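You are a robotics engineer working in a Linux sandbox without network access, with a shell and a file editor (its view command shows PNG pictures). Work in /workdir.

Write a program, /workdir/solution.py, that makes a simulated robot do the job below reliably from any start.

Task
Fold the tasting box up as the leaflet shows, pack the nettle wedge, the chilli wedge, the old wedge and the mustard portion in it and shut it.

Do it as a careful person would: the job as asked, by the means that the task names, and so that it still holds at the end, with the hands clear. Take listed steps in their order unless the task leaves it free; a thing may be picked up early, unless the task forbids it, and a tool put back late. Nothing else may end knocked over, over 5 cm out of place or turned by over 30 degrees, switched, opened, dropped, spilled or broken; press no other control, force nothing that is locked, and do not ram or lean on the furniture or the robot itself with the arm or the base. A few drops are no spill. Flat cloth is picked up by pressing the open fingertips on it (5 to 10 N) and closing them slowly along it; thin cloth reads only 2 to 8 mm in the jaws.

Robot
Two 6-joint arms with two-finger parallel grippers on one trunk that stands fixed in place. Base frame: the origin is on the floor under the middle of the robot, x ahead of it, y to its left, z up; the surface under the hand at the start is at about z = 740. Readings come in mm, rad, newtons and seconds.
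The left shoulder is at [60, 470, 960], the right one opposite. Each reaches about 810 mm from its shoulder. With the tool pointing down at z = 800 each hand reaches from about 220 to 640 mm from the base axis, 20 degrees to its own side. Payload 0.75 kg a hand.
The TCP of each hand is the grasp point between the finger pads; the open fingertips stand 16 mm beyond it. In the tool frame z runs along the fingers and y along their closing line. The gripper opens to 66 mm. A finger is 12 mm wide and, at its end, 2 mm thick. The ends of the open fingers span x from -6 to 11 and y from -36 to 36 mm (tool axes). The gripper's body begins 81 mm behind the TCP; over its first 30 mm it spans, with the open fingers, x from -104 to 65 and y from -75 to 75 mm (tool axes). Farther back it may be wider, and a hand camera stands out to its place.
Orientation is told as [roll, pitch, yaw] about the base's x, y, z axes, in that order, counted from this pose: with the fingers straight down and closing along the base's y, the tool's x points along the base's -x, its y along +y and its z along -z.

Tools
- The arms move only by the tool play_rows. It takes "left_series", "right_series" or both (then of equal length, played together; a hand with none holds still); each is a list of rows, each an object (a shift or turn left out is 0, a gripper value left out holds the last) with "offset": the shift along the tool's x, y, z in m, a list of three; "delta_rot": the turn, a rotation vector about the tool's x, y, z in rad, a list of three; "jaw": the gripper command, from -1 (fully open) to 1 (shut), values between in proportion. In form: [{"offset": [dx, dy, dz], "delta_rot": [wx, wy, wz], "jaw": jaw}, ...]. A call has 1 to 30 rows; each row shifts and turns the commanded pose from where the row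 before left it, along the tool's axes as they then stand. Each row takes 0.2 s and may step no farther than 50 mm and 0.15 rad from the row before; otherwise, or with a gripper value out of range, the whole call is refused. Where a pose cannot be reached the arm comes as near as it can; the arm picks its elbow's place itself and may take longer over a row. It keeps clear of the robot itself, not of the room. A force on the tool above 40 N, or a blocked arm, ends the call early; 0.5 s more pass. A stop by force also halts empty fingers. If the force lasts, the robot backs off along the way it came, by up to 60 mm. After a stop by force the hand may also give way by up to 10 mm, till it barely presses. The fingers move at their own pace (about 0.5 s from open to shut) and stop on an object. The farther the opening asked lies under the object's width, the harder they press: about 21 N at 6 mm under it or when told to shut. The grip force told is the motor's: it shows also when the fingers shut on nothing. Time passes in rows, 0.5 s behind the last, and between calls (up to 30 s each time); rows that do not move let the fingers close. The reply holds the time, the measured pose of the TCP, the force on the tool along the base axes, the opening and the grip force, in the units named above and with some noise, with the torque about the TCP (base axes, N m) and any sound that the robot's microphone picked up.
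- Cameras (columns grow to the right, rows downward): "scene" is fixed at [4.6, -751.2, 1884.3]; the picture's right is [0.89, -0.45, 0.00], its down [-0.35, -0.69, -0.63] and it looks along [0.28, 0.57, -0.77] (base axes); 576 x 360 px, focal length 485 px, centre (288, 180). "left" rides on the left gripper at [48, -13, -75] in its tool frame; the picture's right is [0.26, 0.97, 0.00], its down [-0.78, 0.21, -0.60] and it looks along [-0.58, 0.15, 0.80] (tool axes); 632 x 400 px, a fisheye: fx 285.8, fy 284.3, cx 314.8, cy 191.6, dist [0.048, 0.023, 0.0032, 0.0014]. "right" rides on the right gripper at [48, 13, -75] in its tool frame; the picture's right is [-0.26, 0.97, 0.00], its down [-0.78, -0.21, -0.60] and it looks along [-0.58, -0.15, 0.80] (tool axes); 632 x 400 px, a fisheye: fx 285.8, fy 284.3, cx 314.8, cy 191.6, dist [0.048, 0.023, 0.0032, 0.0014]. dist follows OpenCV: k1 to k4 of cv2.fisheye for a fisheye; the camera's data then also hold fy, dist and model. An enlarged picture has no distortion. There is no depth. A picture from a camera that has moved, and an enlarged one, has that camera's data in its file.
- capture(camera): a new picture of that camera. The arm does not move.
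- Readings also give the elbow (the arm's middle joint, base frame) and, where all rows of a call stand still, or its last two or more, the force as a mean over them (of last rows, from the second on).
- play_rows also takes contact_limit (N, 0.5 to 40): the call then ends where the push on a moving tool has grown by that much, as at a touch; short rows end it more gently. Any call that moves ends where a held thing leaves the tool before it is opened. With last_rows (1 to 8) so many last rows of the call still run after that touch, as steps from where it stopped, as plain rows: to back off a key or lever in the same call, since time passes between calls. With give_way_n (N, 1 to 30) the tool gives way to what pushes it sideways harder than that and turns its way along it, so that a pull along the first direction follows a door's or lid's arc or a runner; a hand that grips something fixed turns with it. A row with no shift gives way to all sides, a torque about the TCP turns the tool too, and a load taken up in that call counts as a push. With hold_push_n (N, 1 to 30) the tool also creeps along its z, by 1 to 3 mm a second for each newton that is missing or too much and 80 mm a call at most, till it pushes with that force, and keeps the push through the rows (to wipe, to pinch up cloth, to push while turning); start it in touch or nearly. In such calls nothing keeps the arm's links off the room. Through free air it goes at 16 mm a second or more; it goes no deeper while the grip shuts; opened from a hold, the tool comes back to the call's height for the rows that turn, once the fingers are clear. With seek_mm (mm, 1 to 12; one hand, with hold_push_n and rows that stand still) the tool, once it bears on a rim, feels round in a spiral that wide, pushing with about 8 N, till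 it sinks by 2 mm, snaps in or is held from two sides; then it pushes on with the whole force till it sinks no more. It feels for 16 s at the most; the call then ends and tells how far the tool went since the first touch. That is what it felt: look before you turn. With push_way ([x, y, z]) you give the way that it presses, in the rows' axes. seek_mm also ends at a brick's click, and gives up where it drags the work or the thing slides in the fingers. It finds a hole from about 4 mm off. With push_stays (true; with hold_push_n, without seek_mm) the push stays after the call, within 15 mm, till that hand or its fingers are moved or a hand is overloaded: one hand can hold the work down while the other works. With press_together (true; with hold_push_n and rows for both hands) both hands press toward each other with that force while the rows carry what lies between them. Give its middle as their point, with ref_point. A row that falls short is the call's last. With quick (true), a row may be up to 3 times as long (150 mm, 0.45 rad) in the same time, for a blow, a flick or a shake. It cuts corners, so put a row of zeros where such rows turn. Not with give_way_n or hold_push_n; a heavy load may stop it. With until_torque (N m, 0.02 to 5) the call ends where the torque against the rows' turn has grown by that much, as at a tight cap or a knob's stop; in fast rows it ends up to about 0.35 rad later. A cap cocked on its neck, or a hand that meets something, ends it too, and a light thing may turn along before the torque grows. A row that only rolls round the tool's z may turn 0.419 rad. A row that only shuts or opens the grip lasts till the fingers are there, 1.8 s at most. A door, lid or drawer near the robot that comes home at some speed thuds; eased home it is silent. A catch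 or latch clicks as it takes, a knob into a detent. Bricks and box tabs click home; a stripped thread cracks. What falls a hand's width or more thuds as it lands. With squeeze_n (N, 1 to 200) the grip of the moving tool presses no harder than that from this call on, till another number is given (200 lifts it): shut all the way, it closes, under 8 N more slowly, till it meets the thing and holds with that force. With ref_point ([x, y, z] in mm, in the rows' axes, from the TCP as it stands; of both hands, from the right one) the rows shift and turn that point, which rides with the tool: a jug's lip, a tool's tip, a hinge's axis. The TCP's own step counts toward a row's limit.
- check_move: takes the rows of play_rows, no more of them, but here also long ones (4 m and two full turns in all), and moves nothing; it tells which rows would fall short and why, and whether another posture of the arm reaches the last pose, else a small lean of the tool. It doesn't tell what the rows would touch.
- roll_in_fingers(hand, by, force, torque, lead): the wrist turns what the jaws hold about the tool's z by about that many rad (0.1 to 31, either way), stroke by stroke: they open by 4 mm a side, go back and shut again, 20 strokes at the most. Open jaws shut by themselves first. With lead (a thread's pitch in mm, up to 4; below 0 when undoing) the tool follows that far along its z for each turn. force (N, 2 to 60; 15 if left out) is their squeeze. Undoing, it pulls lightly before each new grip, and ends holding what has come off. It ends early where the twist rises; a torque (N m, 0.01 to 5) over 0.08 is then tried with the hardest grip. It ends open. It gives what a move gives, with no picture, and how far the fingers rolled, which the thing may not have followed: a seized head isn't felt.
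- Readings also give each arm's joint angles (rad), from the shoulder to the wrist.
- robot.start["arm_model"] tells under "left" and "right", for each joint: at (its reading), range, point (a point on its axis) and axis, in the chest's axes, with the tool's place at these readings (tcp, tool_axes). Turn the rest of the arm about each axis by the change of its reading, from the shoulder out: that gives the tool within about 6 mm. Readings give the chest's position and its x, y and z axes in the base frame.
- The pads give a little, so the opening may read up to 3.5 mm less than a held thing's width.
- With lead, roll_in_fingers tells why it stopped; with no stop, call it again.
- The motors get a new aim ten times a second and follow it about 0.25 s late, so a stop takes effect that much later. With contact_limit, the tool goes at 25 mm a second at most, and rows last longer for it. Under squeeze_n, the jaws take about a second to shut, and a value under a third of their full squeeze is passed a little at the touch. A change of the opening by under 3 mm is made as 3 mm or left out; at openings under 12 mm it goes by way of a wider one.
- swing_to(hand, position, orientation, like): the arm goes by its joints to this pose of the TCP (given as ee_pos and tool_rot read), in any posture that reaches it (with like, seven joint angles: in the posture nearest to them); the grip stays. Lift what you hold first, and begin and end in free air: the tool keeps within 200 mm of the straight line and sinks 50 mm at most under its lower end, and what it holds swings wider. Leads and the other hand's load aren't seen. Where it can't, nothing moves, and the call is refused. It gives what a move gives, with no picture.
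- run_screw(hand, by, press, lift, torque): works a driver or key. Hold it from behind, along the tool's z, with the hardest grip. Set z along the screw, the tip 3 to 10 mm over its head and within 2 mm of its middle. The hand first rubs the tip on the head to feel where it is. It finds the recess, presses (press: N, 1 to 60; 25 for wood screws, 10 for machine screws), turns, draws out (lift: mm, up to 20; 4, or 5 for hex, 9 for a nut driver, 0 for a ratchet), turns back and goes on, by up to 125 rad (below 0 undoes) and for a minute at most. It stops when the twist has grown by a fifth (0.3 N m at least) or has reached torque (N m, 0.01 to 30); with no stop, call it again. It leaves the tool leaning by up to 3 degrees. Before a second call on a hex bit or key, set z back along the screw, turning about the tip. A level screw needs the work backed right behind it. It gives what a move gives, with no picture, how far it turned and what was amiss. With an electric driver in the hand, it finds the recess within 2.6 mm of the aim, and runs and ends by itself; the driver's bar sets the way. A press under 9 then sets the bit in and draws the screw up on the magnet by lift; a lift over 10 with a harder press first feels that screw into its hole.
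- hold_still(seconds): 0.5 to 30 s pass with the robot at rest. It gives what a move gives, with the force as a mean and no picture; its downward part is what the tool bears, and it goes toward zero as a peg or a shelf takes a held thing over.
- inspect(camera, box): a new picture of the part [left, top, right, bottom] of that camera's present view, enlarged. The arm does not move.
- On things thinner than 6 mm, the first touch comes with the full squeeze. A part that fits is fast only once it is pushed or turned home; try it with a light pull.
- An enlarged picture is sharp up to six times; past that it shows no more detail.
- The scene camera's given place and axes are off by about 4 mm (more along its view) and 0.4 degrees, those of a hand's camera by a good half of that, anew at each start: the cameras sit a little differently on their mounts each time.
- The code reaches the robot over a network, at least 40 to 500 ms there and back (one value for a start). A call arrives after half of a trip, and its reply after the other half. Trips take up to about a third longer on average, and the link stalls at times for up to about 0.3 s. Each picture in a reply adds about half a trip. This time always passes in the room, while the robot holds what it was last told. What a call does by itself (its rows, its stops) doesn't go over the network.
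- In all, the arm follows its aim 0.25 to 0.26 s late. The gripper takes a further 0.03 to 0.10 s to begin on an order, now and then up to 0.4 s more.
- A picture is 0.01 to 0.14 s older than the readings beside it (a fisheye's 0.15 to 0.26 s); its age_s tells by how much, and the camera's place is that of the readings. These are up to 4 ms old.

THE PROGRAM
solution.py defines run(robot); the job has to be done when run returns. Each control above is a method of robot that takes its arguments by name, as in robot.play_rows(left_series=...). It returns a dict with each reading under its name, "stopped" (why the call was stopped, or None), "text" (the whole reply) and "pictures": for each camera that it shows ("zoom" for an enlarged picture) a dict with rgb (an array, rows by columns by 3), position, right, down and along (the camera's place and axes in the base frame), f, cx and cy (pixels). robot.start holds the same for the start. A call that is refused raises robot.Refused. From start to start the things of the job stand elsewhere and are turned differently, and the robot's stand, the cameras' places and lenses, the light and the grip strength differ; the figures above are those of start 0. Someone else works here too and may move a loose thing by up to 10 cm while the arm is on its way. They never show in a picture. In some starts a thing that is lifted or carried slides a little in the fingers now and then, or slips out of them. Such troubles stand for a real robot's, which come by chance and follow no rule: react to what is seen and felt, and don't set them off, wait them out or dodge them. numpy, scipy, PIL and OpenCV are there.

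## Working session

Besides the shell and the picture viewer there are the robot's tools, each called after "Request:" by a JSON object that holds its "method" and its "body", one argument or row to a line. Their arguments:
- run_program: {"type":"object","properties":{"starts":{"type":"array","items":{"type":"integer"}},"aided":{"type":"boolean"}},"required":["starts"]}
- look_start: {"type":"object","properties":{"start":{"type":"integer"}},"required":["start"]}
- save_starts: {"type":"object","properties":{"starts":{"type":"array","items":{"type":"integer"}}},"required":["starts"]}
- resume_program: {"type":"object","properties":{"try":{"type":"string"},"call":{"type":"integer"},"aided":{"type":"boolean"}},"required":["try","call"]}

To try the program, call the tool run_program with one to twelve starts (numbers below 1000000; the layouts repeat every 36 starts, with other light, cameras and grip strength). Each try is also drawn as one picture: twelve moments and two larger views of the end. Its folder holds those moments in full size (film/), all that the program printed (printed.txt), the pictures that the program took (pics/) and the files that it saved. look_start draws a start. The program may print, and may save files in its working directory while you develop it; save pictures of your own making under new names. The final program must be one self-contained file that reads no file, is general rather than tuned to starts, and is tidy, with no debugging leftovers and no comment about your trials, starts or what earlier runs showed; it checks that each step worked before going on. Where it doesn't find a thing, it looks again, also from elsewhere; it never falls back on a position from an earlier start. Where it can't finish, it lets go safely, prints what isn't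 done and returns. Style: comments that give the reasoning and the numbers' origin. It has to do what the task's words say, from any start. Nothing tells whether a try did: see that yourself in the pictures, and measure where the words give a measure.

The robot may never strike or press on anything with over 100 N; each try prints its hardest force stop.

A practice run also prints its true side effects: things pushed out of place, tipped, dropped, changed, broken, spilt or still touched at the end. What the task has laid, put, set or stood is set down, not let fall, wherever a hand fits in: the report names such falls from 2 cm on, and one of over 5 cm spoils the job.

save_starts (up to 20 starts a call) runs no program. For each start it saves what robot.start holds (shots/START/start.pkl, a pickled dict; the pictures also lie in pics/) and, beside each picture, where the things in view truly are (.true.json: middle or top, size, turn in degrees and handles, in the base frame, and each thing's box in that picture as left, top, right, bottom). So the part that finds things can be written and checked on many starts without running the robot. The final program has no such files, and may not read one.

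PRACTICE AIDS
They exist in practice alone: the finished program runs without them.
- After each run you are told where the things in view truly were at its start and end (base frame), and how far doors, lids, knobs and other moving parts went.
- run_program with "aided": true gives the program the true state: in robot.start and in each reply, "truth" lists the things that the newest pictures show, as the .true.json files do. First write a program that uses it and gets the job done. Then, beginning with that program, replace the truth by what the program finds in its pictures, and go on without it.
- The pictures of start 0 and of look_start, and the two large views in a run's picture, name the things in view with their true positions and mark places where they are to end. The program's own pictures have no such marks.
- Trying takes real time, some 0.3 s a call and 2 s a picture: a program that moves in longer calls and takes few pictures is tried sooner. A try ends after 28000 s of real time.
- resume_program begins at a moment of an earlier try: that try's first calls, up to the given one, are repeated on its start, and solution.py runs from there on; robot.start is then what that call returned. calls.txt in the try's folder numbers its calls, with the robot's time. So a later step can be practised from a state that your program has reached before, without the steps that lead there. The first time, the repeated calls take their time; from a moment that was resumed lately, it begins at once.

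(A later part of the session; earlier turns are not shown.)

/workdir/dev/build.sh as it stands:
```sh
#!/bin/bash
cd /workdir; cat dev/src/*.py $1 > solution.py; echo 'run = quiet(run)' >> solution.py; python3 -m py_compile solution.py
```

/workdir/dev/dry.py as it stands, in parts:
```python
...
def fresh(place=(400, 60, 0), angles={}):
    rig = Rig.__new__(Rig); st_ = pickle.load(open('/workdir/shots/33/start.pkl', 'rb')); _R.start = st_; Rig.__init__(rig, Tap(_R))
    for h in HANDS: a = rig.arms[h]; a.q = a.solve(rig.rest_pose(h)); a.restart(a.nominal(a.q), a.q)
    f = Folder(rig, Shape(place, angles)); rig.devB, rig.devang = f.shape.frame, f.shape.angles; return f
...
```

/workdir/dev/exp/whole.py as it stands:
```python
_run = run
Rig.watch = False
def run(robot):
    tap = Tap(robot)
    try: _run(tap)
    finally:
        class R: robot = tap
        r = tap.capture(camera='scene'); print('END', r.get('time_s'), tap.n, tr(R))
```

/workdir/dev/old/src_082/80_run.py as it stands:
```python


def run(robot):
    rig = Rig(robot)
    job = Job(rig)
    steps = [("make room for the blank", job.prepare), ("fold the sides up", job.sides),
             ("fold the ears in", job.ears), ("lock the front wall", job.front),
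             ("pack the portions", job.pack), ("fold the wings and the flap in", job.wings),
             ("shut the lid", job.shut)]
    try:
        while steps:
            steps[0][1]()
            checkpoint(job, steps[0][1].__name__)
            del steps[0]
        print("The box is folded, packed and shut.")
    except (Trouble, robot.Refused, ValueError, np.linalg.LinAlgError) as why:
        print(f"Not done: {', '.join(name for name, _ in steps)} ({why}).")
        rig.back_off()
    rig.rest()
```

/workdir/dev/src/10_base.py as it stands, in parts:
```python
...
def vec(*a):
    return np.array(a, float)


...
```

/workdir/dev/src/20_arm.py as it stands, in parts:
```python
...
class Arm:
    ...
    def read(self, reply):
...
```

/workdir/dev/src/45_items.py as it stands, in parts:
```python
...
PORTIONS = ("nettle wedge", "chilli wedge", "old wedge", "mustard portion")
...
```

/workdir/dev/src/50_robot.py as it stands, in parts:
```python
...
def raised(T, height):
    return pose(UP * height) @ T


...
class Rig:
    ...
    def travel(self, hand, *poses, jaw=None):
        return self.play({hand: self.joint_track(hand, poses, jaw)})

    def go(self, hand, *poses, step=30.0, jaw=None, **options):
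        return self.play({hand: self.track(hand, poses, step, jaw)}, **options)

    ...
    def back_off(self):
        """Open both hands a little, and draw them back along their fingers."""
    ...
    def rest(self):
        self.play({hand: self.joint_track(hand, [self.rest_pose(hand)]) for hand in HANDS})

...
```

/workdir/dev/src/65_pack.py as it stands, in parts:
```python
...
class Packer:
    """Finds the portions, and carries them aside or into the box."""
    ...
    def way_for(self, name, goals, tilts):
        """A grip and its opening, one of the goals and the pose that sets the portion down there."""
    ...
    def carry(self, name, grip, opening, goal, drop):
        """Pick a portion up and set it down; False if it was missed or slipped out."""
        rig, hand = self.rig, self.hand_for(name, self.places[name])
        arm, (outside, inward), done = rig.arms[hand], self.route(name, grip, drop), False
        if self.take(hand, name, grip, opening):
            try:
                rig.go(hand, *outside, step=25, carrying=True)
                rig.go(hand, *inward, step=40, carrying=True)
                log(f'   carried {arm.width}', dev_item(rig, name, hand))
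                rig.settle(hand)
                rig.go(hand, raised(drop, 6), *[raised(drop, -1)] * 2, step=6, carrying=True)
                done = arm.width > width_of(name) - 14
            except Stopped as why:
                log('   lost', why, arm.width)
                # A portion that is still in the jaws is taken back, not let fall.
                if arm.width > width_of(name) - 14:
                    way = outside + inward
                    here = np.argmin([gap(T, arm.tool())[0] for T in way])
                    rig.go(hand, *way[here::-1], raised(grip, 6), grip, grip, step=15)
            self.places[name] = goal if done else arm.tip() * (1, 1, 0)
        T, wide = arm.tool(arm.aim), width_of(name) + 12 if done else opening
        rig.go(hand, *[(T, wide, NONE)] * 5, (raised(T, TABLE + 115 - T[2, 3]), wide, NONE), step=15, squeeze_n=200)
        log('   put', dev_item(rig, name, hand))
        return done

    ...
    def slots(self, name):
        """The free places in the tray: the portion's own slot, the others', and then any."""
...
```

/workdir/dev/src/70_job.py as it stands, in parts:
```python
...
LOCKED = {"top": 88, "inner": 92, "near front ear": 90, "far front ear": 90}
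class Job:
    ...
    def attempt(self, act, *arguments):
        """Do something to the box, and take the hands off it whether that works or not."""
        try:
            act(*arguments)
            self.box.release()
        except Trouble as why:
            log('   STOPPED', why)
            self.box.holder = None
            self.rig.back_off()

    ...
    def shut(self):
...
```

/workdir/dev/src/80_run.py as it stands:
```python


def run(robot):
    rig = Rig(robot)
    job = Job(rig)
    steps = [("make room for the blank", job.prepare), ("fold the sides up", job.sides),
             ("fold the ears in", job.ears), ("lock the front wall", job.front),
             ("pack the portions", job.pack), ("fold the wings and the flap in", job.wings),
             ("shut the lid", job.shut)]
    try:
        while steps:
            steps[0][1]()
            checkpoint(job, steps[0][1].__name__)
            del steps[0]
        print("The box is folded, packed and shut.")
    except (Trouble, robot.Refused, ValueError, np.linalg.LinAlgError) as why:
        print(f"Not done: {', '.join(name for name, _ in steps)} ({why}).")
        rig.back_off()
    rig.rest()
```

```bash
cd /workdir; python3 - <<'E'
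def sub(path, old, new):
    s=open(path).read(); assert s.count(old)==1, (path, old[:50], s.count(old)); open(path,'w').write(s.replace(old,new))
sub('dev/src/65_pack.py','            except Stopped as why:','            except Trouble as why:')
sub('dev/src/80_run.py','''        print("The box is folded, packed and shut.")
    except (Trouble, robot.Refused, ValueError, np.linalg.LinAlgError) as why:
        print(f"Not done: {', '.join(name for name, _ in steps)} ({why}).")
        rig.back_off()
    rig.rest()
''','''        print("The box is folded, packed and shut.")
    except Exception as why:
        log(traceback.format_exc()[-600:])
        print(f"Not done: {', '.join(name for name, _ in steps)} ({why}).")
    for retreat in [rig.back_off] * bool(steps) + [rig.rest]:
        try:
            retreat()
        except (Trouble, robot.Refused) as why:
            print(f"The hands could not be taken right out of the way ({why}).")
''')
E
cat > dev/exp/d2.py <<'E'
def run(robot):
    base = {**LOCKED, 'front': 90, 'near side': 90, 'far side': 90, 'near back ear': 92, 'far back ear': 92}
    f = fresh((380, 25, 0), base); p = Packer(f)
    rng = np.random.default_rng(0); bad = 0
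    Packer.take = lambda s, hand, name, grip, opening: (s.rig.travel(hand, raised(grip, 85), jaw=66), s.rig.go(hand, grip), setattr(s.rig.arms[hand], 'jaw', 34), True)[-1]
    global log, dev_item
    log = lambda *a: None; dev_item = lambda *a: ''
    for k in range(40):
        name = PORTIONS[k % 4]; side = 1 if k % 4 < 2 else -1
        p.places = {name: vec(rng.uniform(290, 640), side * rng.uniform(250 + 100 * (side < 0), 520), rng.uniform(-3.14, 3.14))}
        way = p.way_for(name, p.slots(name), [0])
        if way is None: print(name, p.places[name], 'none'); continue
        n = f.rig.robot.n; t = f.rig.time; place = p.places[name]
        p.carry(name, *way); print(name, place * (1, 1, 57), '->', way[2] * (1, 1, 57), round(f.rig.time - t)); f.rig.rest()
E
python3 dev/dry.py dev/exp/d2.py 2>&1 | grep -v "no solution" | cut -c1-170 | head -70
```

```text
nettle wedge [ 512.9  322.8 -164.3] -> [422.4  67.4  44.8] 24
chilli wedge [295.8 469.6 147.7] -> [337.6  67.4 134.3] 15
old wedge [ 502.3 -474.    15.6] -> [422.4 -17.4 -44.8] 16
mustard portion [ 617.3 -488.7 -178. ] -> [ 337.6  -17.4 -134.3] 18
   !! call 30 {'l.finger-leaflet': -28}
   !! call 31 {'l.rail-leaflet': -10}
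nettle wedge [590.1 259.1  82.2] -> [422.4  67.4  44.8] 15
chilli wedge [351.5 483.1  14.8] -> [337.6  67.4 134.3] 22
old wedge [ 394.9 -421.9 -168.8] -> [422.4 -17.4 -44.8] 18
mustard portion [ 333.5 -464.    52.7] -> [ 337.6  -17.4 -134.3] 19
nettle wedge [505.4 353.6 178. ] -> [422.4  67.4  44.8] 25
chilli wedge [633.3 435.1  53.9] -> [337.6  67.4 134.3] 19
old wedge [ 531.  -416.1 -130.6] -> [422.4 -17.4 -44.8] 18
mustard portion [ 542.5 -439.3  -67.9] -> [ 337.6  -17.4 -134.3] 16
nettle wedge [460.  490.2 155.4] -> [422.4  67.4  44.8] 19
chilli wedge [415.2 404.3 -63.8] -> [337.6  67.4 134.3] 19
old wedge [ 498.  -407.4  -38.8] -> [422.4 -17.4 -44.8] 15
   !! call 107 {'r.rail-leaflet': -10}
   !! call 108 {'r.rail-leaflet': -2}
mustard portion [ 601.6 -388.6   44.1] -> [ 337.6  -17.4 -134.3] 20
nettle wedge [319.4 474.8 102.8] -> [422.4  67.4  44.8] 16
chilli wedge [ 373.8  486.7 -158. ] -> [337.6  67.4 134.3] 15
old wedge [ 407.6 -375.5  -17.8] -> [422.4 -17.4 -44.8] 14
mustard portion [ 568.7 -389.2 -160.4] -> [ 337.6  -17.4 -134.3] 17
nettle wedge [ 431.6  303.6 -146.5] -> [422.4  67.4  44.8] 18
chilli wedge [493.1 330.6  61.6] -> [337.6  67.4 134.3] 17
old wedge [ 359.8 -510.2  -48.3] -> [422.4 -17.4 -44.8] 17
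mustard portion [ 326.9 -456.9  152.9] -> [ 337.6  -17.4 -134.3] 15
nettle wedge [444.1 507.7  -0. ] -> [422.4  67.4  44.8] 15
chilli wedge [438.8 417.5 177.2] -> [337.6  67.4 134.3] 14
old wedge [ 622.1 -428.2   92.3] -> [422.4 -17.4 -44.8] 25
mustard portion [ 464.1 -440.   102.3] -> [ 337.6  -17.4 -134.3] 19
nettle wedge [435.1 448.3  75.6] -> [422.4  67.4  44.8] 16
   !! call 204 {'l.finger-leaflet': -8, 'l-reach': 10}
   !! call 205 {'l.finger-leaflet': -51}
   !! call 206 {'l.rail-leaflet': -32}
chilli wedge [616.2 281.   82. ] -> [337.6  67.4 134.3] 17
old wedge [ 614.6 -514.5 -173.7] -> [422.4 -17.4 -44.8] 18
mustard portion [ 592.3 -516.8  163.7] -> [ 337.6  -17.4 -134.3] 18
nettle wedge [342.1 512.6 139.6] -> [422.4  67.4  44.8] 16
chilli wedge [577.8 379.6 -95.8] -> [337.6  67.4 134.3] 19
old wedge [ 570.7 -507.   -83.7] -> [422.4 -17.4 -44.8] 18
mustard portion [ 478.6 -425.3  154.3] -> [ 337.6  -17.4 -134.3] 15
nettle wedge [304.2 447.6  40.9] -> [422.4  67.4  44.8] 15
chilli wedge [ 299.9  444.2 -173.3] -> [337.6  67.4 134.3] 14
old wedge [ 555.3 -437.2  153.6] -> [422.4 -17.4 -44.8] 20
mustard portion [ 313.1 -493.  -155.1] -> [ 337.6  -17.4 -134.3] 15
left [ -55.  -12.   32.   -0.   23. -125.] [  7.  65. 144.   0.  88. 167.]
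right [ -7. -12.  39.  -0.  24. -94.] [ 59.  62. 141.   0.  85. 139.]
```

```bash
cd /workdir; dev/build.sh dev/exp/whole.py; rm -rf dev/old/src_086; cp -r dev/src dev/old/src_086; df -h /workdir | tail -1; du -sh runs
```

```text
/dev/vda        252G   14G   68G  17% /
13G	runs
```

Request:
{"method": "run_program", "body": {
  "starts": [41,42,43,44,45,46,47,48,49,50,51,52],
  "aided": true
}}

```text
start 41: the program ran to its end; ended at 1640 s after 862 calls; force stops 0; side effects: none; picture: runs/086_start41/film.png
truly, at the start (base frame, mm): tasting box middle [403.0, 104.0, 741.0], turned 161.0 degrees; nettle wedge middle [531.0, 407.0, 752.0], turned 111.0 degrees; tasting box inside top [403.0, 102.0, 743.0], turned 161.0 degrees; chilli wedge middle [425.0, 424.0, 752.0], turned -98.0 degrees; old wedge middle [579.0, -427.0, 752.0], turned -113.0 degrees; mustard portion middle [431.0, -330.0, 752.0], turned -5.0 degrees; tasting box lid middle [326.0, -125.0, 741.0], turned to 0.0 degrees (shut 90.0, open 0.0); tasting box back wall middle [364.0, -13.0, 741.0], turned to -0.0 degrees (shut 90.0, open 0.0); tasting box right lid wing middle [223.0, -94.0, 741.0], turned to 0.0 degrees (shut 90.0, open 0.0); tasting box left lid wing middle [427.0, -163.0, 741.0], turned to 0.0 degrees (shut 90.0, open 0.0); tasting box lid flap middle [290.0, -232.0, 741.0], turned to 0.0 degrees (shut 90.0, open 0.0); tasting box right front ear middle [331.0, 258.0, 741.0], turned to -0.0 degrees (shut 90.0, open 0.0); tasting box right back ear middle [252.0, 25.0, 741.0], turned to 0.0 degrees (shut 90.0, open 0.0); tasting box left back ear middle [476.0, -50.0, 741.0], turned to 0.0 degrees (shut 90.0, open 0.0); tasting box front wall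 middle [443.0, 220.0, 741.0], turned to -0.0 degrees (shut 90.0, open 0.0); tasting box wall top middle [452.0, 249.0, 741.0], turned to -0.0 degrees (shut 90.0, open 0.0)
truly, at the end (base frame, mm): tasting box middle [381.0, 9.0, 741.0], turned -180.0 degrees; tasting box inside top [381.0, 7.0, 743.0], turned -180.0 degrees; tasting box wall top middle [381.0, 102.0, 795.0], turned to 88.6 degrees (shut 90.0, open 0.0); tasting box front wall middle [381.0, 106.0, 768.0], turned to 89.5 degrees (shut 90.0, open 0.0); tasting box inner wall middle [381.0, 98.0, 769.0], turned to 90.6 degrees (shut 90.0, open 0.0); tasting box lid flap middle [381.0, 94.0, 768.0], turned to 86.2 degrees (shut 90.0, open 0.0); tasting box right back ear middle [319.0, -85.0, 768.0], turned to 89.5 degrees (shut 90.0, open 0.0); tasting box back wall middle [381.0, -89.0, 768.0], turned to 87.7 degrees (shut 90.0, open 0.0); tasting box left back ear middle [444.0, -85.0, 768.0], turned to 89.5 degrees (shut 90.0, open 0.0); tasting box lid middle [381.0, 2.0, 792.0], turned to 93.6 degrees (shut 90.0, open 0.0); tasting box right side middle [290.0, 9.0, 768.0], turned to 90.2 degrees (shut 90.0, open 0.0); tasting box right lid wing middle [295.0, 5.0, 771.0], turned to 92.5 degrees (shut 90.0, open 0.0)
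truly, parts that move: tasting box lid turns from 90 (shut) to 0 (open) degrees: 0 at the start, -1.2 to 94.3 on the way, 93.6 at the end; tasting box back wall turns from 90 (shut) to 0 (open) degrees: -0 at the start, -0.3 to 90.6 on the way, 87.7 at the end; tasting box right lid wing turns from 90 (shut) to 0 (open) degrees: 0 at the start, 0 to 157.1 on the way, 92.5 at the end; tasting box left lid wing turns from 90 (shut) to 0 (open) degrees: 0 at the start, 0 to 159.6 on the way, 92.7 at the end; tasting box lid flap turns from 90 (shut) to 0 (open) degrees: 0 at the start, 0 to 123.7 on the way, 86.2 at the end; tasting box right front ear turns from 90 (shut) to 0 (open) degrees: -0 at the start, -41.4 to 151.4 on the way, 89.6 at the end; tasting box right back ear turns from 90 (shut) to 0 (open) degrees: 0 at the start, -41.4 to 155.1 on the way, 89.5 at the end; tasting box left back ear turns from 90 (shut) to 0 (open) degrees: 0 at the start, -48.3 to 159.1 on the way, 89.5 at the end
CHECKPOINT shut call 860
The box is folded, packed and shut.
END None 862 box [381.0, 9.0, 741.0] 0 t0 nS=90 fS=90? nFE=90? fFE=90? nBE=90 fBE=90 FW=90 WT=89 IW=91 BW=88 LID=94 nW=92 fW=93? FL=86

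start 42: the program ran to its end; ended at 269 s after 166 calls; force stops 0; side effects: none; picture: runs/086_start42/film.png
truly, at the start (base frame, mm): tasting box middle [422.0, -38.0, 741.0], turned 146.0 degrees; nettle wedge middle [486.0, 273.0, 752.0], turned 7.0 degrees; tasting box inside top [421.0, -39.0, 743.0], turned 146.0 degrees; chilli wedge middle [300.0, 385.0, 752.0], turned -33.0 degrees; old wedge middle [345.0, -456.0, 752.0], turned 77.0 degrees; mustard portion middle [485.0, -396.0, 752.0], turned -85.0 degrees; tasting box right side middle [325.0, 29.0, 741.0], turned to 0.0 degrees (shut 90.0, open 0.0); tasting box right front ear middle [394.0, 130.0, 741.0], turned to -0.0 degrees (shut 90.0, open 0.0); tasting box front wall middle [492.0, 64.0, 741.0], turned to -0.0 degrees (shut 90.0, open 0.0); tasting box back wall middle [353.0, -140.0, 741.0], turned to -0.0 degrees (shut 90.0, open 0.0); tasting box wall top middle [508.0, 89.0, 741.0], turned to -0.0 degrees (shut 90.0, open 0.0); tasting box lid middle [287.0, -237.0, 741.0], turned to 0.0 degrees (shut 90.0, open 0.0); tasting box left back ear middle [451.0, -205.0, 741.0], turned to 0.0 degrees (shut 90.0, open 0.0); tasting box left lid wing middle [374.0, -301.0, 741.0], turned to 0.0 degrees (shut 90.0, open 0.0); tasting box right back ear middle [256.0, -73.0, 741.0], turned to 0.0 degrees (shut 90.0, open 0.0); tasting box inner wall middle [525.0, 113.0, 741.0], turned to -0.0 degrees (shut 90.0, open 0.0)
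truly, at the end (base frame, mm): tasting box middle [422.0, -38.0, 741.0], turned 146.0 degrees; nettle wedge middle [532.0, 341.0, 752.0], turned 10.0 degrees; tasting box inside top [421.0, -39.0, 743.0], turned 146.0 degrees; chilli wedge middle [300.0, 385.0, 752.0], turned -33.0 degrees; old wedge middle [345.0, -456.0, 752.0], turned 77.0 degrees; mustard portion middle [485.0, -396.0, 752.0], turned -85.0 degrees; tasting box left lid wing middle [374.0, -301.0, 741.0], turned to 0.0 degrees (shut 90.0, open 0.0); tasting box lid flap middle [223.0, -331.0, 741.0], turned to 0.0 degrees (shut 90.0, open 0.0); tasting box lid middle [287.0, -237.0, 741.0], turned to 0.0 degrees (shut 90.0, open 0.0); tasting box left back ear middle [451.0, -205.0, 741.0], turned to 0.0 degrees (shut 90.0, open 0.0); tasting box right lid wing middle [195.0, -180.0, 741.0], turned to 0.0 degrees (shut 90.0, open 0.0); tasting box back wall middle [353.0, -140.0, 741.0], turned to -0.0 degrees (shut 90.0, open 0.0); tasting box right front ear middle [394.0, 130.0, 741.0], turned to -0.0 degrees (shut 90.0, open 0.0); tasting box right back ear middle [256.0, -73.0, 741.0], turned to 0.0 degrees (shut 90.0, open 0.0); tasting box inner wall middle [525.0, 113.0, 741.0], turned to -0.0 degrees (shut 90.0, open 0.0); tasting box left side middle [520.0, -104.0, 741.0], turned to 0.0 degrees (shut 90.0, open 0.0)
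truly, parts that move: tasting box right side turns from 90 (shut) to 0 (open) degrees: 0 at the start, 0 to 0 on the way, 0 at the end; tasting box right front ear turns from 90 (shut) to 0 (open) degrees: -0 at the start, -0 to -0 on the way, -0 at the end; tasting box front wall turns from 90 (shut) to 0 (open) degrees: -0 at the start, -0 to -0 on the way, -0 at the end; tasting box back wall turns from 90 (shut) to 0 (open) degrees: -0 at the start, -0 to -0 on the way, -0 at the end; tasting box wall top turns from 90 (shut) to 0 (open) degrees: -0 at the start, -0 to -0 on the way, -0 at the end; tasting box lid turns from 90 (shut) to 0 (open) degrees: 0 at the start, 0 to 0 on the way, 0 at the end; tasting box left back ear turns from 90 (shut) to 0 (open) degrees: 0 at the start, 0 to 0 on the way, 0 at the end; tasting box left lid wing turns from 90 (shut) to 0 (open) degrees: 0 at the start, 0 to 0 on the way, 0 at the end
END None 166 box [422.0, -38.0, 741.0] -34 t0

start 43: the program ran to its end; ended at 1728 s after 881 calls; force stops 0; side effects: none; picture: runs/086_start43/film.png
truly, at the start (base frame, mm): tasting box middle [471.0, 109.0, 741.0], turned 171.0 degrees; nettle wedge middle [667.0, 384.0, 752.0], turned -165.0 degrees; tasting box inside top [470.0, 108.0, 743.0], turned 171.0 degrees; chilli wedge middle [451.0, 410.0, 752.0], turned -143.0 degrees; old wedge middle [529.0, -438.0, 752.0], turned 9.0 degrees; mustard portion middle [418.0, -361.0, 752.0], turned 89.0 degrees; tasting box right front ear middle [372.0, 248.0, 741.0], turned to -0.0 degrees (shut 90.0, open 0.0); tasting box right side middle [354.0, 127.0, 741.0], turned to 0.0 degrees (shut 90.0, open 0.0); tasting box right lid wing middle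 [327.0, -117.0, 741.0], turned to 0.0 degrees (shut 90.0, open 0.0); tasting box front wall middle [489.0, 231.0, 741.0], turned to -0.0 degrees (shut 90.0, open 0.0); tasting box right back ear middle [336.0, 6.0, 741.0], turned to 0.0 degrees (shut 90.0, open 0.0); tasting box wall top middle [494.0, 261.0, 741.0], turned to -0.0 degrees (shut 90.0, open 0.0); tasting box inner wall middle [498.0, 290.0, 741.0], turned to -0.0 degrees (shut 90.0, open 0.0); tasting box lid middle [435.0, -129.0, 741.0], turned to 0.0 degrees (shut 90.0, open 0.0); tasting box back wall middle [452.0, -13.0, 741.0], turned to -0.0 degrees (shut 90.0, open 0.0); tasting box left front ear middle [606.0, 213.0, 741.0], turned to -0.0 degrees (shut 90.0, open 0.0)
truly, at the end (base frame, mm): tasting box middle [391.0, 13.0, 741.0], turned -179.0 degrees; tasting box inside top [391.0, 11.0, 743.0], turned -179.0 degrees; tasting box wall top middle [389.0, 106.0, 795.0], turned to 88.9 degrees (shut 90.0, open 0.0); tasting box front wall middle [389.0, 109.0, 768.0], turned to 89.5 degrees (shut 90.0, open 0.0); tasting box inner wall middle [389.0, 102.0, 769.0], turned to 90.3 degrees (shut 90.0, open 0.0); tasting box lid flap middle [389.0, 98.0, 767.0], turned to 85.8 degrees (shut 90.0, open 0.0); tasting box right back ear middle [330.0, -82.0, 768.0], turned to 89.5 degrees (shut 90.0, open 0.0); tasting box back wall middle [392.0, -85.0, 768.0], turned to 87.7 degrees (shut 90.0, open 0.0); tasting box left back ear middle [454.0, -80.0, 768.0], turned to 89.5 degrees (shut 90.0, open 0.0); tasting box lid middle [391.0, 5.0, 792.0], turned to 94.0 degrees (shut 90.0, open 0.0); tasting box right side middle [299.0, 11.0, 768.0], turned to 89.5 degrees (shut 90.0, open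 0.0); tasting box right lid wing middle [305.0, 7.0, 771.0], turned to 92.0 degrees (shut 90.0, open 0.0)
truly, parts that move: tasting box right front ear turns from 90 (shut) to 0 (open) degrees: -0 at the start, -47.6 to 150.3 on the way, 89.6 at the end; tasting box right side turns from 90 (shut) to 0 (open) degrees: 0 at the start, 0 to 151.7 on the way, 89.5 at the end; tasting box right lid wing turns from 90 (shut) to 0 (open) degrees: 0 at the start, 0 to 156.2 on the way, 92 at the end; tasting box front wall turns from 90 (shut) to 0 (open) degrees: -0 at the start, -0 to 90.5 on the way, 89.5 at the end; tasting box right back ear turns from 90 (shut) to 0 (open) degrees: 0 at the start, -47.5 to 155.7 on the way, 89.5 at the end; tasting box wall top turns from 90 (shut) to 0 (open) degrees: -0 at the start, -0 to 98.1 on the way, 88.9 at the end; tasting box inner wall turns from 90 (shut) to 0 (open) degrees: -0 at the start, -1 to 99.9 on the way, 90.3 at the end; tasting box lid turns from 90 (shut) to 0 (open) degrees: 0 at the start, -0.1 to 94 on the way, 94 at the end
CHECKPOINT shut call 879
The box is folded, packed and shut.
END None 881 box [391.0, 13.0, 741.0] 1 t0 nS=90 fS=90? nFE=90? fFE=90? nBE=90 fBE=90 FW=90 WT=89 IW=90 BW=88 LID=94 nW=92 fW=92? FL=86

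start 44: the program ran to its end; ended at 1776 s after 897 calls; force stops 0; side effects: none; picture: runs/086_start44/film.png
truly, at the start (base frame, mm): tasting box middle [422.0, 58.0, 741.0], turned 175.0 degrees; nettle wedge middle [663.0, 301.0, 752.0], turned 140.0 degrees; tasting box inside top [422.0, 57.0, 743.0], turned 175.0 degrees; chilli wedge middle [471.0, 359.0, 752.0], turned 60.0 degrees; old wedge middle [567.0, -344.0, 752.0], turned 134.0 degrees; mustard portion middle [404.0, -506.0, 752.0], turned 100.0 degrees; tasting box right lid wing middle [295.0, -177.0, 741.0], turned to 0.0 degrees (shut 90.0, open 0.0); tasting box right back ear middle [295.0, -55.0, 741.0], turned to 0.0 degrees (shut 90.0, open 0.0); tasting box lid middle [403.0, -182.0, 741.0], turned to 0.0 degrees (shut 90.0, open 0.0); tasting box back wall middle [412.0, -65.0, 741.0], turned to -0.0 degrees (shut 90.0, open 0.0); tasting box right front ear middle [314.0, 190.0, 741.0], turned to -0.0 degrees (shut 90.0, open 0.0); tasting box right side middle [304.0, 68.0, 741.0], turned to 0.0 degrees (shut 90.0, open 0.0); tasting box lid flap middle [394.0, -295.0, 741.0], turned to 0.0 degrees (shut 90.0, open 0.0); tasting box front wall middle [432.0, 181.0, 741.0], turned to -0.0 degrees (shut 90.0, open 0.0); tasting box left lid wing middle [510.0, -194.0, 741.0], turned to 0.0 degrees (shut 90.0, open 0.0); tasting box wall top middle [434.0, 211.0, 741.0], turned to -0.0 degrees (shut 90.0, open 0.0)
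truly, at the end (base frame, mm): tasting box middle [395.0, 12.0, 741.0], turned -179.0 degrees; tasting box inside top [395.0, 11.0, 743.0], turned -179.0 degrees; old wedge middle [426.0, -22.0, 755.0], turned -44.0 degrees; tasting box wall top middle [393.0, 106.0, 795.0], turned to 83.4 degrees (shut 90.0, open 0.0); tasting box front wall middle [393.0, 109.0, 768.0], turned to 89.5 degrees (shut 90.0, open 0.0); tasting box inner wall middle [393.0, 102.0, 769.0], turned to 95.8 degrees (shut 90.0, open 0.0); tasting box lid flap middle [393.0, 97.0, 773.0], turned to 87.5 degrees (shut 90.0, open 0.0); tasting box right back ear middle [334.0, -82.0, 768.0], turned to 89.5 degrees (shut 90.0, open 0.0); tasting box back wall middle [396.0, -85.0, 768.0], turned to 87.6 degrees (shut 90.0, open 0.0); tasting box left back ear middle [458.0, -80.0, 768.0], turned to 89.5 degrees (shut 90.0, open 0.0); tasting box lid middle [395.0, 5.0, 795.0], turned to 92.2 degrees (shut 90.0, open 0.0); tasting box right side middle [303.0, 11.0, 768.0], turned to 90.1 degrees (shut 90.0, open 0.0); tasting box right lid wing middle [309.0, 7.0, 774.0], turned to 92.0 degrees (shut 90.0, open 0.0)
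truly, parts that move: tasting box right lid wing turns from 90 (shut) to 0 (open) degrees: 0 at the start, 0 to 155.6 on the way, 92 at the end; tasting box right back ear turns from 90 (shut) to 0 (open) degrees: 0 at the start, -44.4 to 155.5 on the way, 89.5 at the end; tasting box lid turns from 90 (shut) to 0 (open) degrees: 0 at the start, -1 to 92.2 on the way, 92.2 at the end; tasting box back wall turns from 90 (shut) to 0 (open) degrees: -0 at the start, -0.1 to 90.6 on the way, 87.6 at the end; tasting box right front ear turns from 90 (shut) to 0 (open) degrees: -0 at the start, -44.5 to 149.7 on the way, 89.6 at the end; tasting box right side turns from 90 (shut) to 0 (open) degrees: 0 at the start, 0 to 150.6 on the way, 90.1 at the end; tasting box lid flap turns from 90 (shut) to 0 (open) degrees: 0 at the start, 0 to 122 on the way, 87.5 at the end; tasting box front wall turns from 90 (shut) to 0 (open) degrees: -0 at the start, -0 to 90.5 on the way, 89.5 at the end
CHECKPOINT shut call 895
The box is folded, packed and shut.
END None 897 box [395.0, 12.0, 741.0] 1 t0 nS=90 fS=90? nFE=90? fFE=90? nBE=90 fBE=90 FW=90 WT=83 IW=96 BW=88 LID=92 nW=92 fW=92? FL=88

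start 45: the program ran to its end; ended at 1098 s after 587 calls; force stops 0; side effects: none; picture: runs/086_start45/film.png
truly, at the start (base frame, mm): tasting box middle [411.0, 51.0, 741.0], turned -157.0 degrees; nettle wedge middle [592.0, 401.0, 752.0], turned -31.0 degrees; tasting box inside top [412.0, 49.0, 743.0], turned -157.0 degrees; chilli wedge middle [604.0, 296.0, 752.0], turned -35.0 degrees; old wedge middle [444.0, -470.0, 752.0], turned -2.0 degrees; mustard portion middle [340.0, -370.0, 752.0], turned -17.0 degrees; tasting box front wall middle [362.0, 164.0, 741.0], turned to -0.0 degrees (shut 90.0, open 0.0); tasting box wall top middle [350.0, 191.0, 741.0], turned to -0.0 degrees (shut 90.0, open 0.0); tasting box right front ear middle [254.0, 116.0, 741.0], turned to -0.0 degrees (shut 90.0, open 0.0); tasting box inner wall middle [339.0, 218.0, 741.0], turned to -0.0 degrees (shut 90.0, open 0.0); tasting box right side middle [303.0, 4.0, 741.0], turned to 0.0 degrees (shut 90.0, open 0.0); tasting box right back ear middle [352.0, -109.0, 741.0], turned to 0.0 degrees (shut 90.0, open 0.0); tasting box left front ear middle [471.0, 210.0, 741.0], turned to -0.0 degrees (shut 90.0, open 0.0); tasting box right lid wing middle [410.0, -217.0, 741.0], turned to 0.0 degrees (shut 90.0, open 0.0); tasting box left side middle [520.0, 98.0, 741.0], turned to 0.0 degrees (shut 90.0, open 0.0); tasting box back wall middle [460.0, -63.0, 741.0], turned to -0.0 degrees (shut 90.0, open 0.0)
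truly, at the end (base frame, mm): tasting box middle [384.0, 73.0, 742.0], turned -177.0 degrees; nettle wedge middle [592.0, 401.0, 752.0], turned -31.0 degrees; tasting box inside top [385.0, 71.0, 743.0], turned -177.0 degrees; chilli wedge middle [604.0, 296.0, 752.0], turned -35.0 degrees; old wedge middle [444.0, -470.0, 752.0], turned -2.0 degrees; mustard portion middle [551.0, -374.0, 752.0], turned -18.0 degrees; tasting box lid flap middle [404.0, -281.0, 742.0], turned to 0.0 degrees (shut 90.0, open 0.0); tasting box wall top middle [377.0, 203.0, 787.0], turned to 18.5 degrees (shut 90.0, open 0.0); tasting box inner wall middle [378.0, 182.0, 804.0], turned to 76.0 degrees (shut 90.0, open 0.0); tasting box front wall middle [378.0, 186.0, 762.0], turned to 51.8 degrees (shut 90.0, open 0.0); tasting box right front ear middle [317.0, 164.0, 768.0], turned to 87.1 degrees (shut 90.0, open 0.0); tasting box right lid wing middle [290.0, -178.0, 742.0], turned to 0.1 degrees (shut 90.0, open 0.0); tasting box lid middle [398.0, -168.0, 741.0], turned to -0.0 degrees (shut 90.0, open 0.0); tasting box left lid wing middle [506.0, -166.0, 742.0], turned to 0.0 degrees (shut 90.0, open 0.0); tasting box right side middle [293.0, 68.0, 768.0], turned to 89.6 degrees (shut 90.0, open 0.0); tasting box left side middle [476.0, 78.0, 768.0], turned to 89.5 degrees (shut 90.0, open 0.0)
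truly, parts that move: tasting box front wall turns from 90 (shut) to 0 (open) degrees: -0 at the start, -0 to 90.5 on the way, 51.8 at the end; tasting box wall top turns from 90 (shut) to 0 (open) degrees: -0 at the start, -0 to 97.9 on the way, 18.5 at the end; tasting box right front ear turns from 90 (shut) to 0 (open) degrees: -0 at the start, -47.1 to 152.4 on the way, 87.1 at the end; tasting box inner wall turns from 90 (shut) to 0 (open) degrees: -0 at the start, -2.2 to 127.9 on the way, 76 at the end; tasting box right side turns from 90 (shut) to 0 (open) degrees: 0 at the start, 0 to 151.5 on the way, 89.6 at the end; tasting box right back ear turns from 90 (shut) to 0 (open) degrees: 0 at the start, -47.1 to 156.2 on the way, 91.7 at the end; tasting box left front ear turns from 90 (shut) to 0 (open) degrees: -0 at the start, -57 to 159.4 on the way, 87 at the end; tasting box right lid wing turns from 90 (shut) to 0 (open) degrees: 0 at the start, 0 to 0.1 on the way, 0.1 at the end
END None 587 box [384.0, 73.0, 742.0] 3 t0 nS=90 fS=90? nFE=87 fFE=87 nBE=92? fBE=94? FW=52 WT=18 IW=76

start 46: the program ran to its end; ended at 1979 s after 885 calls; force stops 0; side effects: none; picture: runs/086_start46/film.png
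truly, at the start (base frame, mm): tasting box middle [435.0, 76.0, 741.0], turned -171.0 degrees; nettle wedge middle [483.0, 387.0, 752.0], turned -156.0 degrees; tasting box inside top [435.0, 75.0, 743.0], turned -171.0 degrees; chilli wedge middle [387.0, 391.0, 752.0], turned 85.0 degrees; old wedge middle [611.0, -428.0, 752.0], turned -108.0 degrees; mustard portion middle [367.0, -367.0, 752.0], turned 53.0 degrees; tasting box front wall middle [415.0, 198.0, 741.0], turned to -0.0 degrees (shut 90.0, open 0.0); tasting box wall top middle [411.0, 228.0, 741.0], turned to -0.0 degrees (shut 90.0, open 0.0); tasting box inner wall middle [406.0, 257.0, 741.0], turned to -0.0 degrees (shut 90.0, open 0.0); tasting box right front ear middle [299.0, 179.0, 741.0], turned to -0.0 degrees (shut 90.0, open 0.0); tasting box right lid wing middle [366.0, -182.0, 741.0], turned to 0.0 degrees (shut 90.0, open 0.0); tasting box right back ear middle [337.0, -63.0, 741.0], turned to 0.0 degrees (shut 90.0, open 0.0); tasting box right side middle [318.0, 58.0, 741.0], turned to 0.0 degrees (shut 90.0, open 0.0); tasting box left front ear middle [532.0, 216.0, 741.0], turned to -0.0 degrees (shut 90.0, open 0.0); tasting box lid middle [472.0, -162.0, 741.0], turned to 0.0 degrees (shut 90.0, open 0.0); tasting box back wall middle [454.0, -46.0, 741.0], turned to -0.0 degrees (shut 90.0, open 0.0)
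truly, at the end (base frame, mm): tasting box middle [395.0, 6.0, 741.0], turned 180.0 degrees; tasting box inside top [395.0, 4.0, 743.0], turned 180.0 degrees; tasting box wall top middle [395.0, 99.0, 795.0], turned to 87.5 degrees (shut 90.0, open 0.0); tasting box right front ear middle [333.0, 100.0, 768.0], turned to 89.6 degrees (shut 90.0, open 0.0); tasting box front wall middle [395.0, 103.0, 768.0], turned to 89.5 degrees (shut 90.0, open 0.0); tasting box inner wall middle [395.0, 96.0, 769.0], turned to 91.7 degrees (shut 90.0, open 0.0); tasting box lid flap middle [395.0, 91.0, 767.0], turned to 85.7 degrees (shut 90.0, open 0.0); tasting box right back ear middle [332.0, -87.0, 768.0], turned to 89.5 degrees (shut 90.0, open 0.0); tasting box back wall middle [394.0, -92.0, 768.0], turned to 87.7 degrees (shut 90.0, open 0.0); tasting box lid middle [395.0, -1.0, 792.0], turned to 94.1 degrees (shut 90.0, open 0.0); tasting box right side middle [303.0, 6.0, 768.0], turned to 89.8 degrees (shut 90.0, open 0.0); tasting box right lid wing middle [309.0, 2.0, 771.0], turned to 91.7 degrees (shut 90.0, open 0.0)
truly, parts that move: tasting box front wall turns from 90 (shut) to 0 (open) degrees: -0 at the start, -0 to 90.5 on the way, 89.5 at the end; tasting box wall top turns from 90 (shut) to 0 (open) degrees: -0 at the start, -0.1 to 97.9 on the way, 87.5 at the end; tasting box inner wall turns from 90 (shut) to 0 (open) degrees: -0 at the start, -0 to 109.6 on the way, 91.7 at the end; tasting box right front ear turns from 90 (shut) to 0 (open) degrees: -0 at the start, -44.4 to 154.9 on the way, 89.6 at the end; tasting box right lid wing turns from 90 (shut) to 0 (open) degrees: 0 at the start, 0 to 155 on the way, 91.7 at the end; tasting box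 right back ear turns from 90 (shut) to 0 (open) degrees: 0 at the start, -44.3 to 154 on the way, 89.5 at the end; tasting box right side turns from 90 (shut) to 0 (open) degrees: 0 at the start, 0 to 150.7 on the way, 89.8 at the end; tasting box left front ear turns from 90 (shut) to 0 (open) degrees: -0 at the start, -45.6 to 156.1 on the way, 89.6 at the end
CHECKPOINT shut call 883
The box is folded, packed and shut.
END None 885 box [395.0, 6.0, 741.0] 0 t0 nS=90 fS=90? nFE=90 fFE=90? nBE=90 fBE=90? FW=90 WT=88 IW=92 BW=88 LID=94 nW=92 fW=92? FL=86

start 47: the program ran to its end; ended at 1939 s after 940 calls; force stops 0; side effects: none; picture: runs/086_start47/film.png
truly, at the start (base frame, mm): tasting box middle [437.0, 173.0, 741.0], turned -179.0 degrees; nettle wedge middle [508.0, 486.0, 752.0], turned 119.0 degrees; tasting box inside top [437.0, 172.0, 743.0], turned -179.0 degrees; chilli wedge middle [360.0, 481.0, 752.0], turned 129.0 degrees; old wedge middle [640.0, -240.0, 752.0], turned -45.0 degrees; mustard portion middle [326.0, -333.0, 752.0], turned -83.0 degrees; tasting box right lid wing middle [332.0, -73.0, 741.0], turned to 0.0 degrees (shut 90.0, open 0.0); tasting box lid middle [440.0, -68.0, 741.0], turned to 0.0 degrees (shut 90.0, open 0.0); tasting box right back ear middle [320.0, 50.0, 741.0], turned to 0.0 degrees (shut 90.0, open 0.0); tasting box lid flap middle [441.0, -181.0, 741.0], turned to 0.0 degrees (shut 90.0, open 0.0); tasting box back wall middle [438.0, 50.0, 741.0], turned to -0.0 degrees (shut 90.0, open 0.0); tasting box inner wall middle [435.0, 356.0, 741.0], turned to -0.0 degrees (shut 90.0, open 0.0); tasting box wall top middle [435.0, 327.0, 741.0], turned to -0.0 degrees (shut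 90.0, open 0.0); tasting box left lid wing middle [547.0, -70.0, 741.0], turned to 0.0 degrees (shut 90.0, open 0.0); tasting box front wall middle [435.0, 297.0, 741.0], turned to -0.0 degrees (shut 90.0, open 0.0); tasting box right front ear middle [317.0, 295.0, 741.0], turned to -0.0 degrees (shut 90.0, open 0.0)
truly, at the end (base frame, mm): tasting box middle [391.0, 13.0, 741.0], turned -179.0 degrees; tasting box inside top [391.0, 11.0, 743.0], turned -179.0 degrees; old wedge middle [354.0, -24.0, 755.0], turned -135.0 degrees; tasting box wall top middle [390.0, 106.0, 795.0], turned to 86.3 degrees (shut 90.0, open 0.0); tasting box front wall middle [390.0, 109.0, 768.0], turned to 89.5 degrees (shut 90.0, open 0.0); tasting box inner wall middle [390.0, 102.0, 769.0], turned to 92.9 degrees (shut 90.0, open 0.0); tasting box lid flap middle [390.0, 98.0, 774.0], turned to 87.8 degrees (shut 90.0, open 0.0); tasting box right back ear middle [331.0, -82.0, 768.0], turned to 89.5 degrees (shut 90.0, open 0.0); tasting box back wall middle [393.0, -85.0, 768.0], turned to 87.6 degrees (shut 90.0, open 0.0); tasting box left back ear middle [455.0, -80.0, 768.0], turned to 89.5 degrees (shut 90.0, open 0.0); ring weight middle [565.0, -682.0, 750.0], turned -90.0 degrees; tasting box lid middle [391.0, 5.0, 795.0], turned to 91.9 degrees (shut 90.0, open 0.0); tasting box right lid wing middle [305.0, 8.0, 774.0], turned to 91.9 degrees (shut 90.0, open 0.0); tasting box right side middle [300.0, 11.0, 768.0], turned to 89.8 degrees (shut 90.0, open 0.0)
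truly, parts that move: tasting box right lid wing turns from 90 (shut) to 0 (open) degrees: 0 at the start, 0 to 154.6 on the way, 91.9 at the end; tasting box lid turns from 90 (shut) to 0 (open) degrees: 0 at the start, -1.2 to 91.9 on the way, 91.9 at the end; tasting box right back ear turns from 90 (shut) to 0 (open) degrees: 0 at the start, -38.7 to 156.5 on the way, 89.5 at the end; tasting box lid flap turns from 90 (shut) to 0 (open) degrees: 0 at the start, 0 to 122.6 on the way, 87.8 at the end; tasting box back wall turns from 90 (shut) to 0 (open) degrees: -0 at the start, -0.1 to 90.6 on the way, 87.6 at the end; tasting box inner wall turns from 90 (shut) to 0 (open) degrees: -0 at the start, -1.6 to 109.7 on the way, 92.9 at the end; tasting box wall top turns from 90 (shut) to 0 (open) degrees: -0 at the start, -0.4 to 97.8 on the way, 86.3 at the end; tasting box left lid wing turns from 90 (shut) to 0 (open) degrees: 0 at the start, -0.1 to 158.9 on the way, 92.5 at the end
CHECKPOINT shut call 938
The box is folded, packed and shut.
END None 940 box [391.0, 13.0, 741.0] 1 t0 nS=90 fS=89? nFE=90? fFE=90? nBE=90 fBE=90 FW=90 WT=86 IW=93 BW=88 LID=92 nW=92 fW=92? FL=88

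start 48: the program ran to its end; ended at 1206 s after 646 calls; force stops 0; side effects: wj nettle was dropped, not set down; nettle wedge was let fall 5 cm into its place; picture: runs/086_start48/film.png
truly, at the start (base frame, mm): tasting box middle [476.0, 30.0, 741.0], turned -176.0 degrees; nettle wedge middle [631.0, 374.0, 752.0], turned 144.0 degrees; tasting box inside top [476.0, 28.0, 743.0], turned -176.0 degrees; chilli wedge middle [477.0, 384.0, 752.0], turned 13.0 degrees; old wedge middle [637.0, -422.0, 752.0], turned 125.0 degrees; mustard portion middle [459.0, -405.0, 752.0], turned -174.0 degrees; tasting box right back ear middle [367.0, -101.0, 741.0], turned to 0.0 degrees (shut 90.0, open 0.0); tasting box inner wall middle [462.0, 212.0, 741.0], turned to -0.0 degrees (shut 90.0, open 0.0); tasting box wall top middle [464.0, 182.0, 741.0], turned to -0.0 degrees (shut 90.0, open 0.0); tasting box front wall middle [466.0, 153.0, 741.0], turned to -0.0 degrees (shut 90.0, open 0.0); tasting box right lid wing middle [386.0, -222.0, 741.0], turned to 0.0 degrees (shut 90.0, open 0.0); tasting box right front ear middle [349.0, 143.0, 741.0], turned to -0.0 degrees (shut 90.0, open 0.0); tasting box right side middle [358.0, 21.0, 741.0], turned to 0.0 degrees (shut 90.0, open 0.0); tasting box back wall middle [485.0, -93.0, 741.0], turned to -0.0 degrees (shut 90.0, open 0.0); tasting box lid middle [494.0, -211.0, 741.0], turned to 0.0 degrees (shut 90.0, open 0.0); tasting box left front ear middle [584.0, 161.0, 741.0], turned to -0.0 degrees (shut 90.0, open 0.0)
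truly, at the end (base frame, mm): tasting box middle [392.0, 28.0, 741.0], turned -180.0 degrees; nettle wedge middle [446.0, 62.0, 756.0], turned 48.0 degrees; tasting box inside top [392.0, 26.0, 743.0], turned -180.0 degrees; chilli wedge middle [477.0, 384.0, 752.0], turned 13.0 degrees; old wedge middle [637.0, -422.0, 752.0], turned 125.0 degrees; mustard portion middle [459.0, -405.0, 752.0], turned -174.0 degrees; tasting box lid flap middle [394.0, -327.0, 742.0], turned to 0.0 degrees (shut 90.0, open 0.0); tasting box right lid wing middle [285.0, -217.0, 742.0], turned to 0.0 degrees (shut 90.0, open 0.0); tasting box lid middle [393.0, -213.0, 741.0], turned to -0.0 degrees (shut 90.0, open 0.0); tasting box wall top middle [391.0, 122.0, 795.0], turned to 89.8 degrees (shut 90.0, open 0.0); tasting box left lid wing middle [501.0, -216.0, 742.0], turned to 0.0 degrees (shut 90.0, open 0.0); tasting box front wall middle [391.0, 125.0, 768.0], turned to 89.5 degrees (shut 90.0, open 0.0); tasting box inner wall middle [391.0, 118.0, 768.0], turned to 89.5 degrees (shut 90.0, open 0.0); tasting box back wall middle [393.0, -95.0, 741.0], turned to 0.0 degrees (shut 90.0, open 0.0); tasting box right back ear middle [330.0, -64.0, 768.0], turned to 91.9 degrees (shut 90.0, open 0.0); tasting box left back ear middle [455.0, -62.0, 768.0], turned to 94.5 degrees (shut 90.0, open 0.0)
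truly, parts that move: tasting box right back ear turns from 90 (shut) to 0 (open) degrees: 0 at the start, -47.8 to 157 on the way, 91.9 at the end; tasting box inner wall turns from 90 (shut) to 0 (open) degrees: -0 at the start, -1.6 to 109.4 on the way, 89.5 at the end; tasting box wall top turns from 90 (shut) to 0 (open) degrees: -0 at the start, -0.1 to 97.9 on the way, 89.8 at the end; tasting box front wall turns from 90 (shut) to 0 (open) degrees: -0 at the start, -0 to 90.5 on the way, 89.5 at the end; tasting box right lid wing turns from 90 (shut) to 0 (open) degrees: 0 at the start, 0 to 0 on the way, 0 at the end; tasting box right front ear turns from 90 (shut) to 0 (open) degrees: -0 at the start, -47.8 to 150.1 on the way, 89.6 at the end; tasting box right side turns from 90 (shut) to 0 (open) degrees: 0 at the start, 0 to 151.7 on the way, 90.2 at the end; tasting box back wall turns from 90 (shut) to 0 (open) degrees: -0 at the start, -0 to -0 on the way, 0 at the end
END None 646 box [392.0, 28.0, 741.0] 0 t0 nS=90? fS=90? nFE=90? fFE=90? nBE=92 fBE=94 FW=90 WT=90 IW=90

start 49: the program ran to its end; ended at 1834 s after 946 calls; force stops 0; side effects: none; picture: runs/086_start49/film.png
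truly, at the start (base frame, mm): tasting box middle [413.0, 60.0, 741.0], turned -178.0 degrees; nettle wedge middle [641.0, 305.0, 752.0], turned 8.0 degrees; tasting box inside top [413.0, 58.0, 743.0], turned -178.0 degrees; chilli wedge middle [595.0, 455.0, 752.0], turned -127.0 degrees; old wedge middle [450.0, -440.0, 752.0], turned 29.0 degrees; mustard portion middle [578.0, -346.0, 752.0], turned -155.0 degrees; tasting box right front ear middle [290.0, 177.0, 741.0], turned to -0.0 degrees (shut 90.0, open 0.0); tasting box right back ear middle [300.0, -67.0, 741.0], turned to 0.0 degrees (shut 90.0, open 0.0); tasting box right lid wing middle [315.0, -189.0, 741.0], turned to 0.0 degrees (shut 90.0, open 0.0); tasting box front wall middle [408.0, 183.0, 741.0], turned to -0.0 degrees (shut 90.0, open 0.0); tasting box wall top middle [407.0, 213.0, 741.0], turned to -0.0 degrees (shut 90.0, open 0.0); tasting box inner wall middle [405.0, 242.0, 741.0], turned to -0.0 degrees (shut 90.0, open 0.0); tasting box right side middle [295.0, 55.0, 741.0], turned to 0.0 degrees (shut 90.0, open 0.0); tasting box back wall middle [418.0, -63.0, 741.0], turned to -0.0 degrees (shut 90.0, open 0.0); tasting box lid middle [422.0, -181.0, 741.0], turned to 0.0 degrees (shut 90.0, open 0.0); tasting box left front ear middle [526.0, 187.0, 741.0], turned to -0.0 degrees (shut 90.0, open 0.0)
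truly, at the end (base frame, mm): tasting box middle [391.0, 7.0, 741.0], turned -179.0 degrees; tasting box inside top [391.0, 6.0, 743.0], turned -179.0 degrees; old wedge middle [423.0, -26.0, 755.0], turned -43.0 degrees; tasting box wall top middle [390.0, 101.0, 795.0], turned to 88.3 degrees (shut 90.0, open 0.0); tasting box right front ear middle [327.0, 100.0, 768.0], turned to 89.6 degrees (shut 90.0, open 0.0); tasting box front wall middle [390.0, 104.0, 768.0], turned to 89.5 degrees (shut 90.0, open 0.0); tasting box inner wall middle [390.0, 97.0, 769.0], turned to 90.9 degrees (shut 90.0, open 0.0); tasting box lid flap middle [390.0, 93.0, 772.0], turned to 87.2 degrees (shut 90.0, open 0.0); tasting box right back ear middle [329.0, -87.0, 768.0], turned to 89.5 degrees (shut 90.0, open 0.0); tasting box back wall middle [392.0, -90.0, 768.0], turned to 87.6 degrees (shut 90.0, open 0.0); tasting box left back ear middle [454.0, -85.0, 768.0], turned to 89.5 degrees (shut 90.0, open 0.0); tasting box lid middle [391.0, 0.0, 794.0], turned to 92.6 degrees (shut 90.0, open 0.0); tasting box right side middle [299.0, 6.0, 768.0], turned to 89.3 degrees (shut 90.0, open 0.0); tasting box right lid wing middle [304.0, 3.0, 773.0], turned to 90.8 degrees (shut 90.0, open 0.0)
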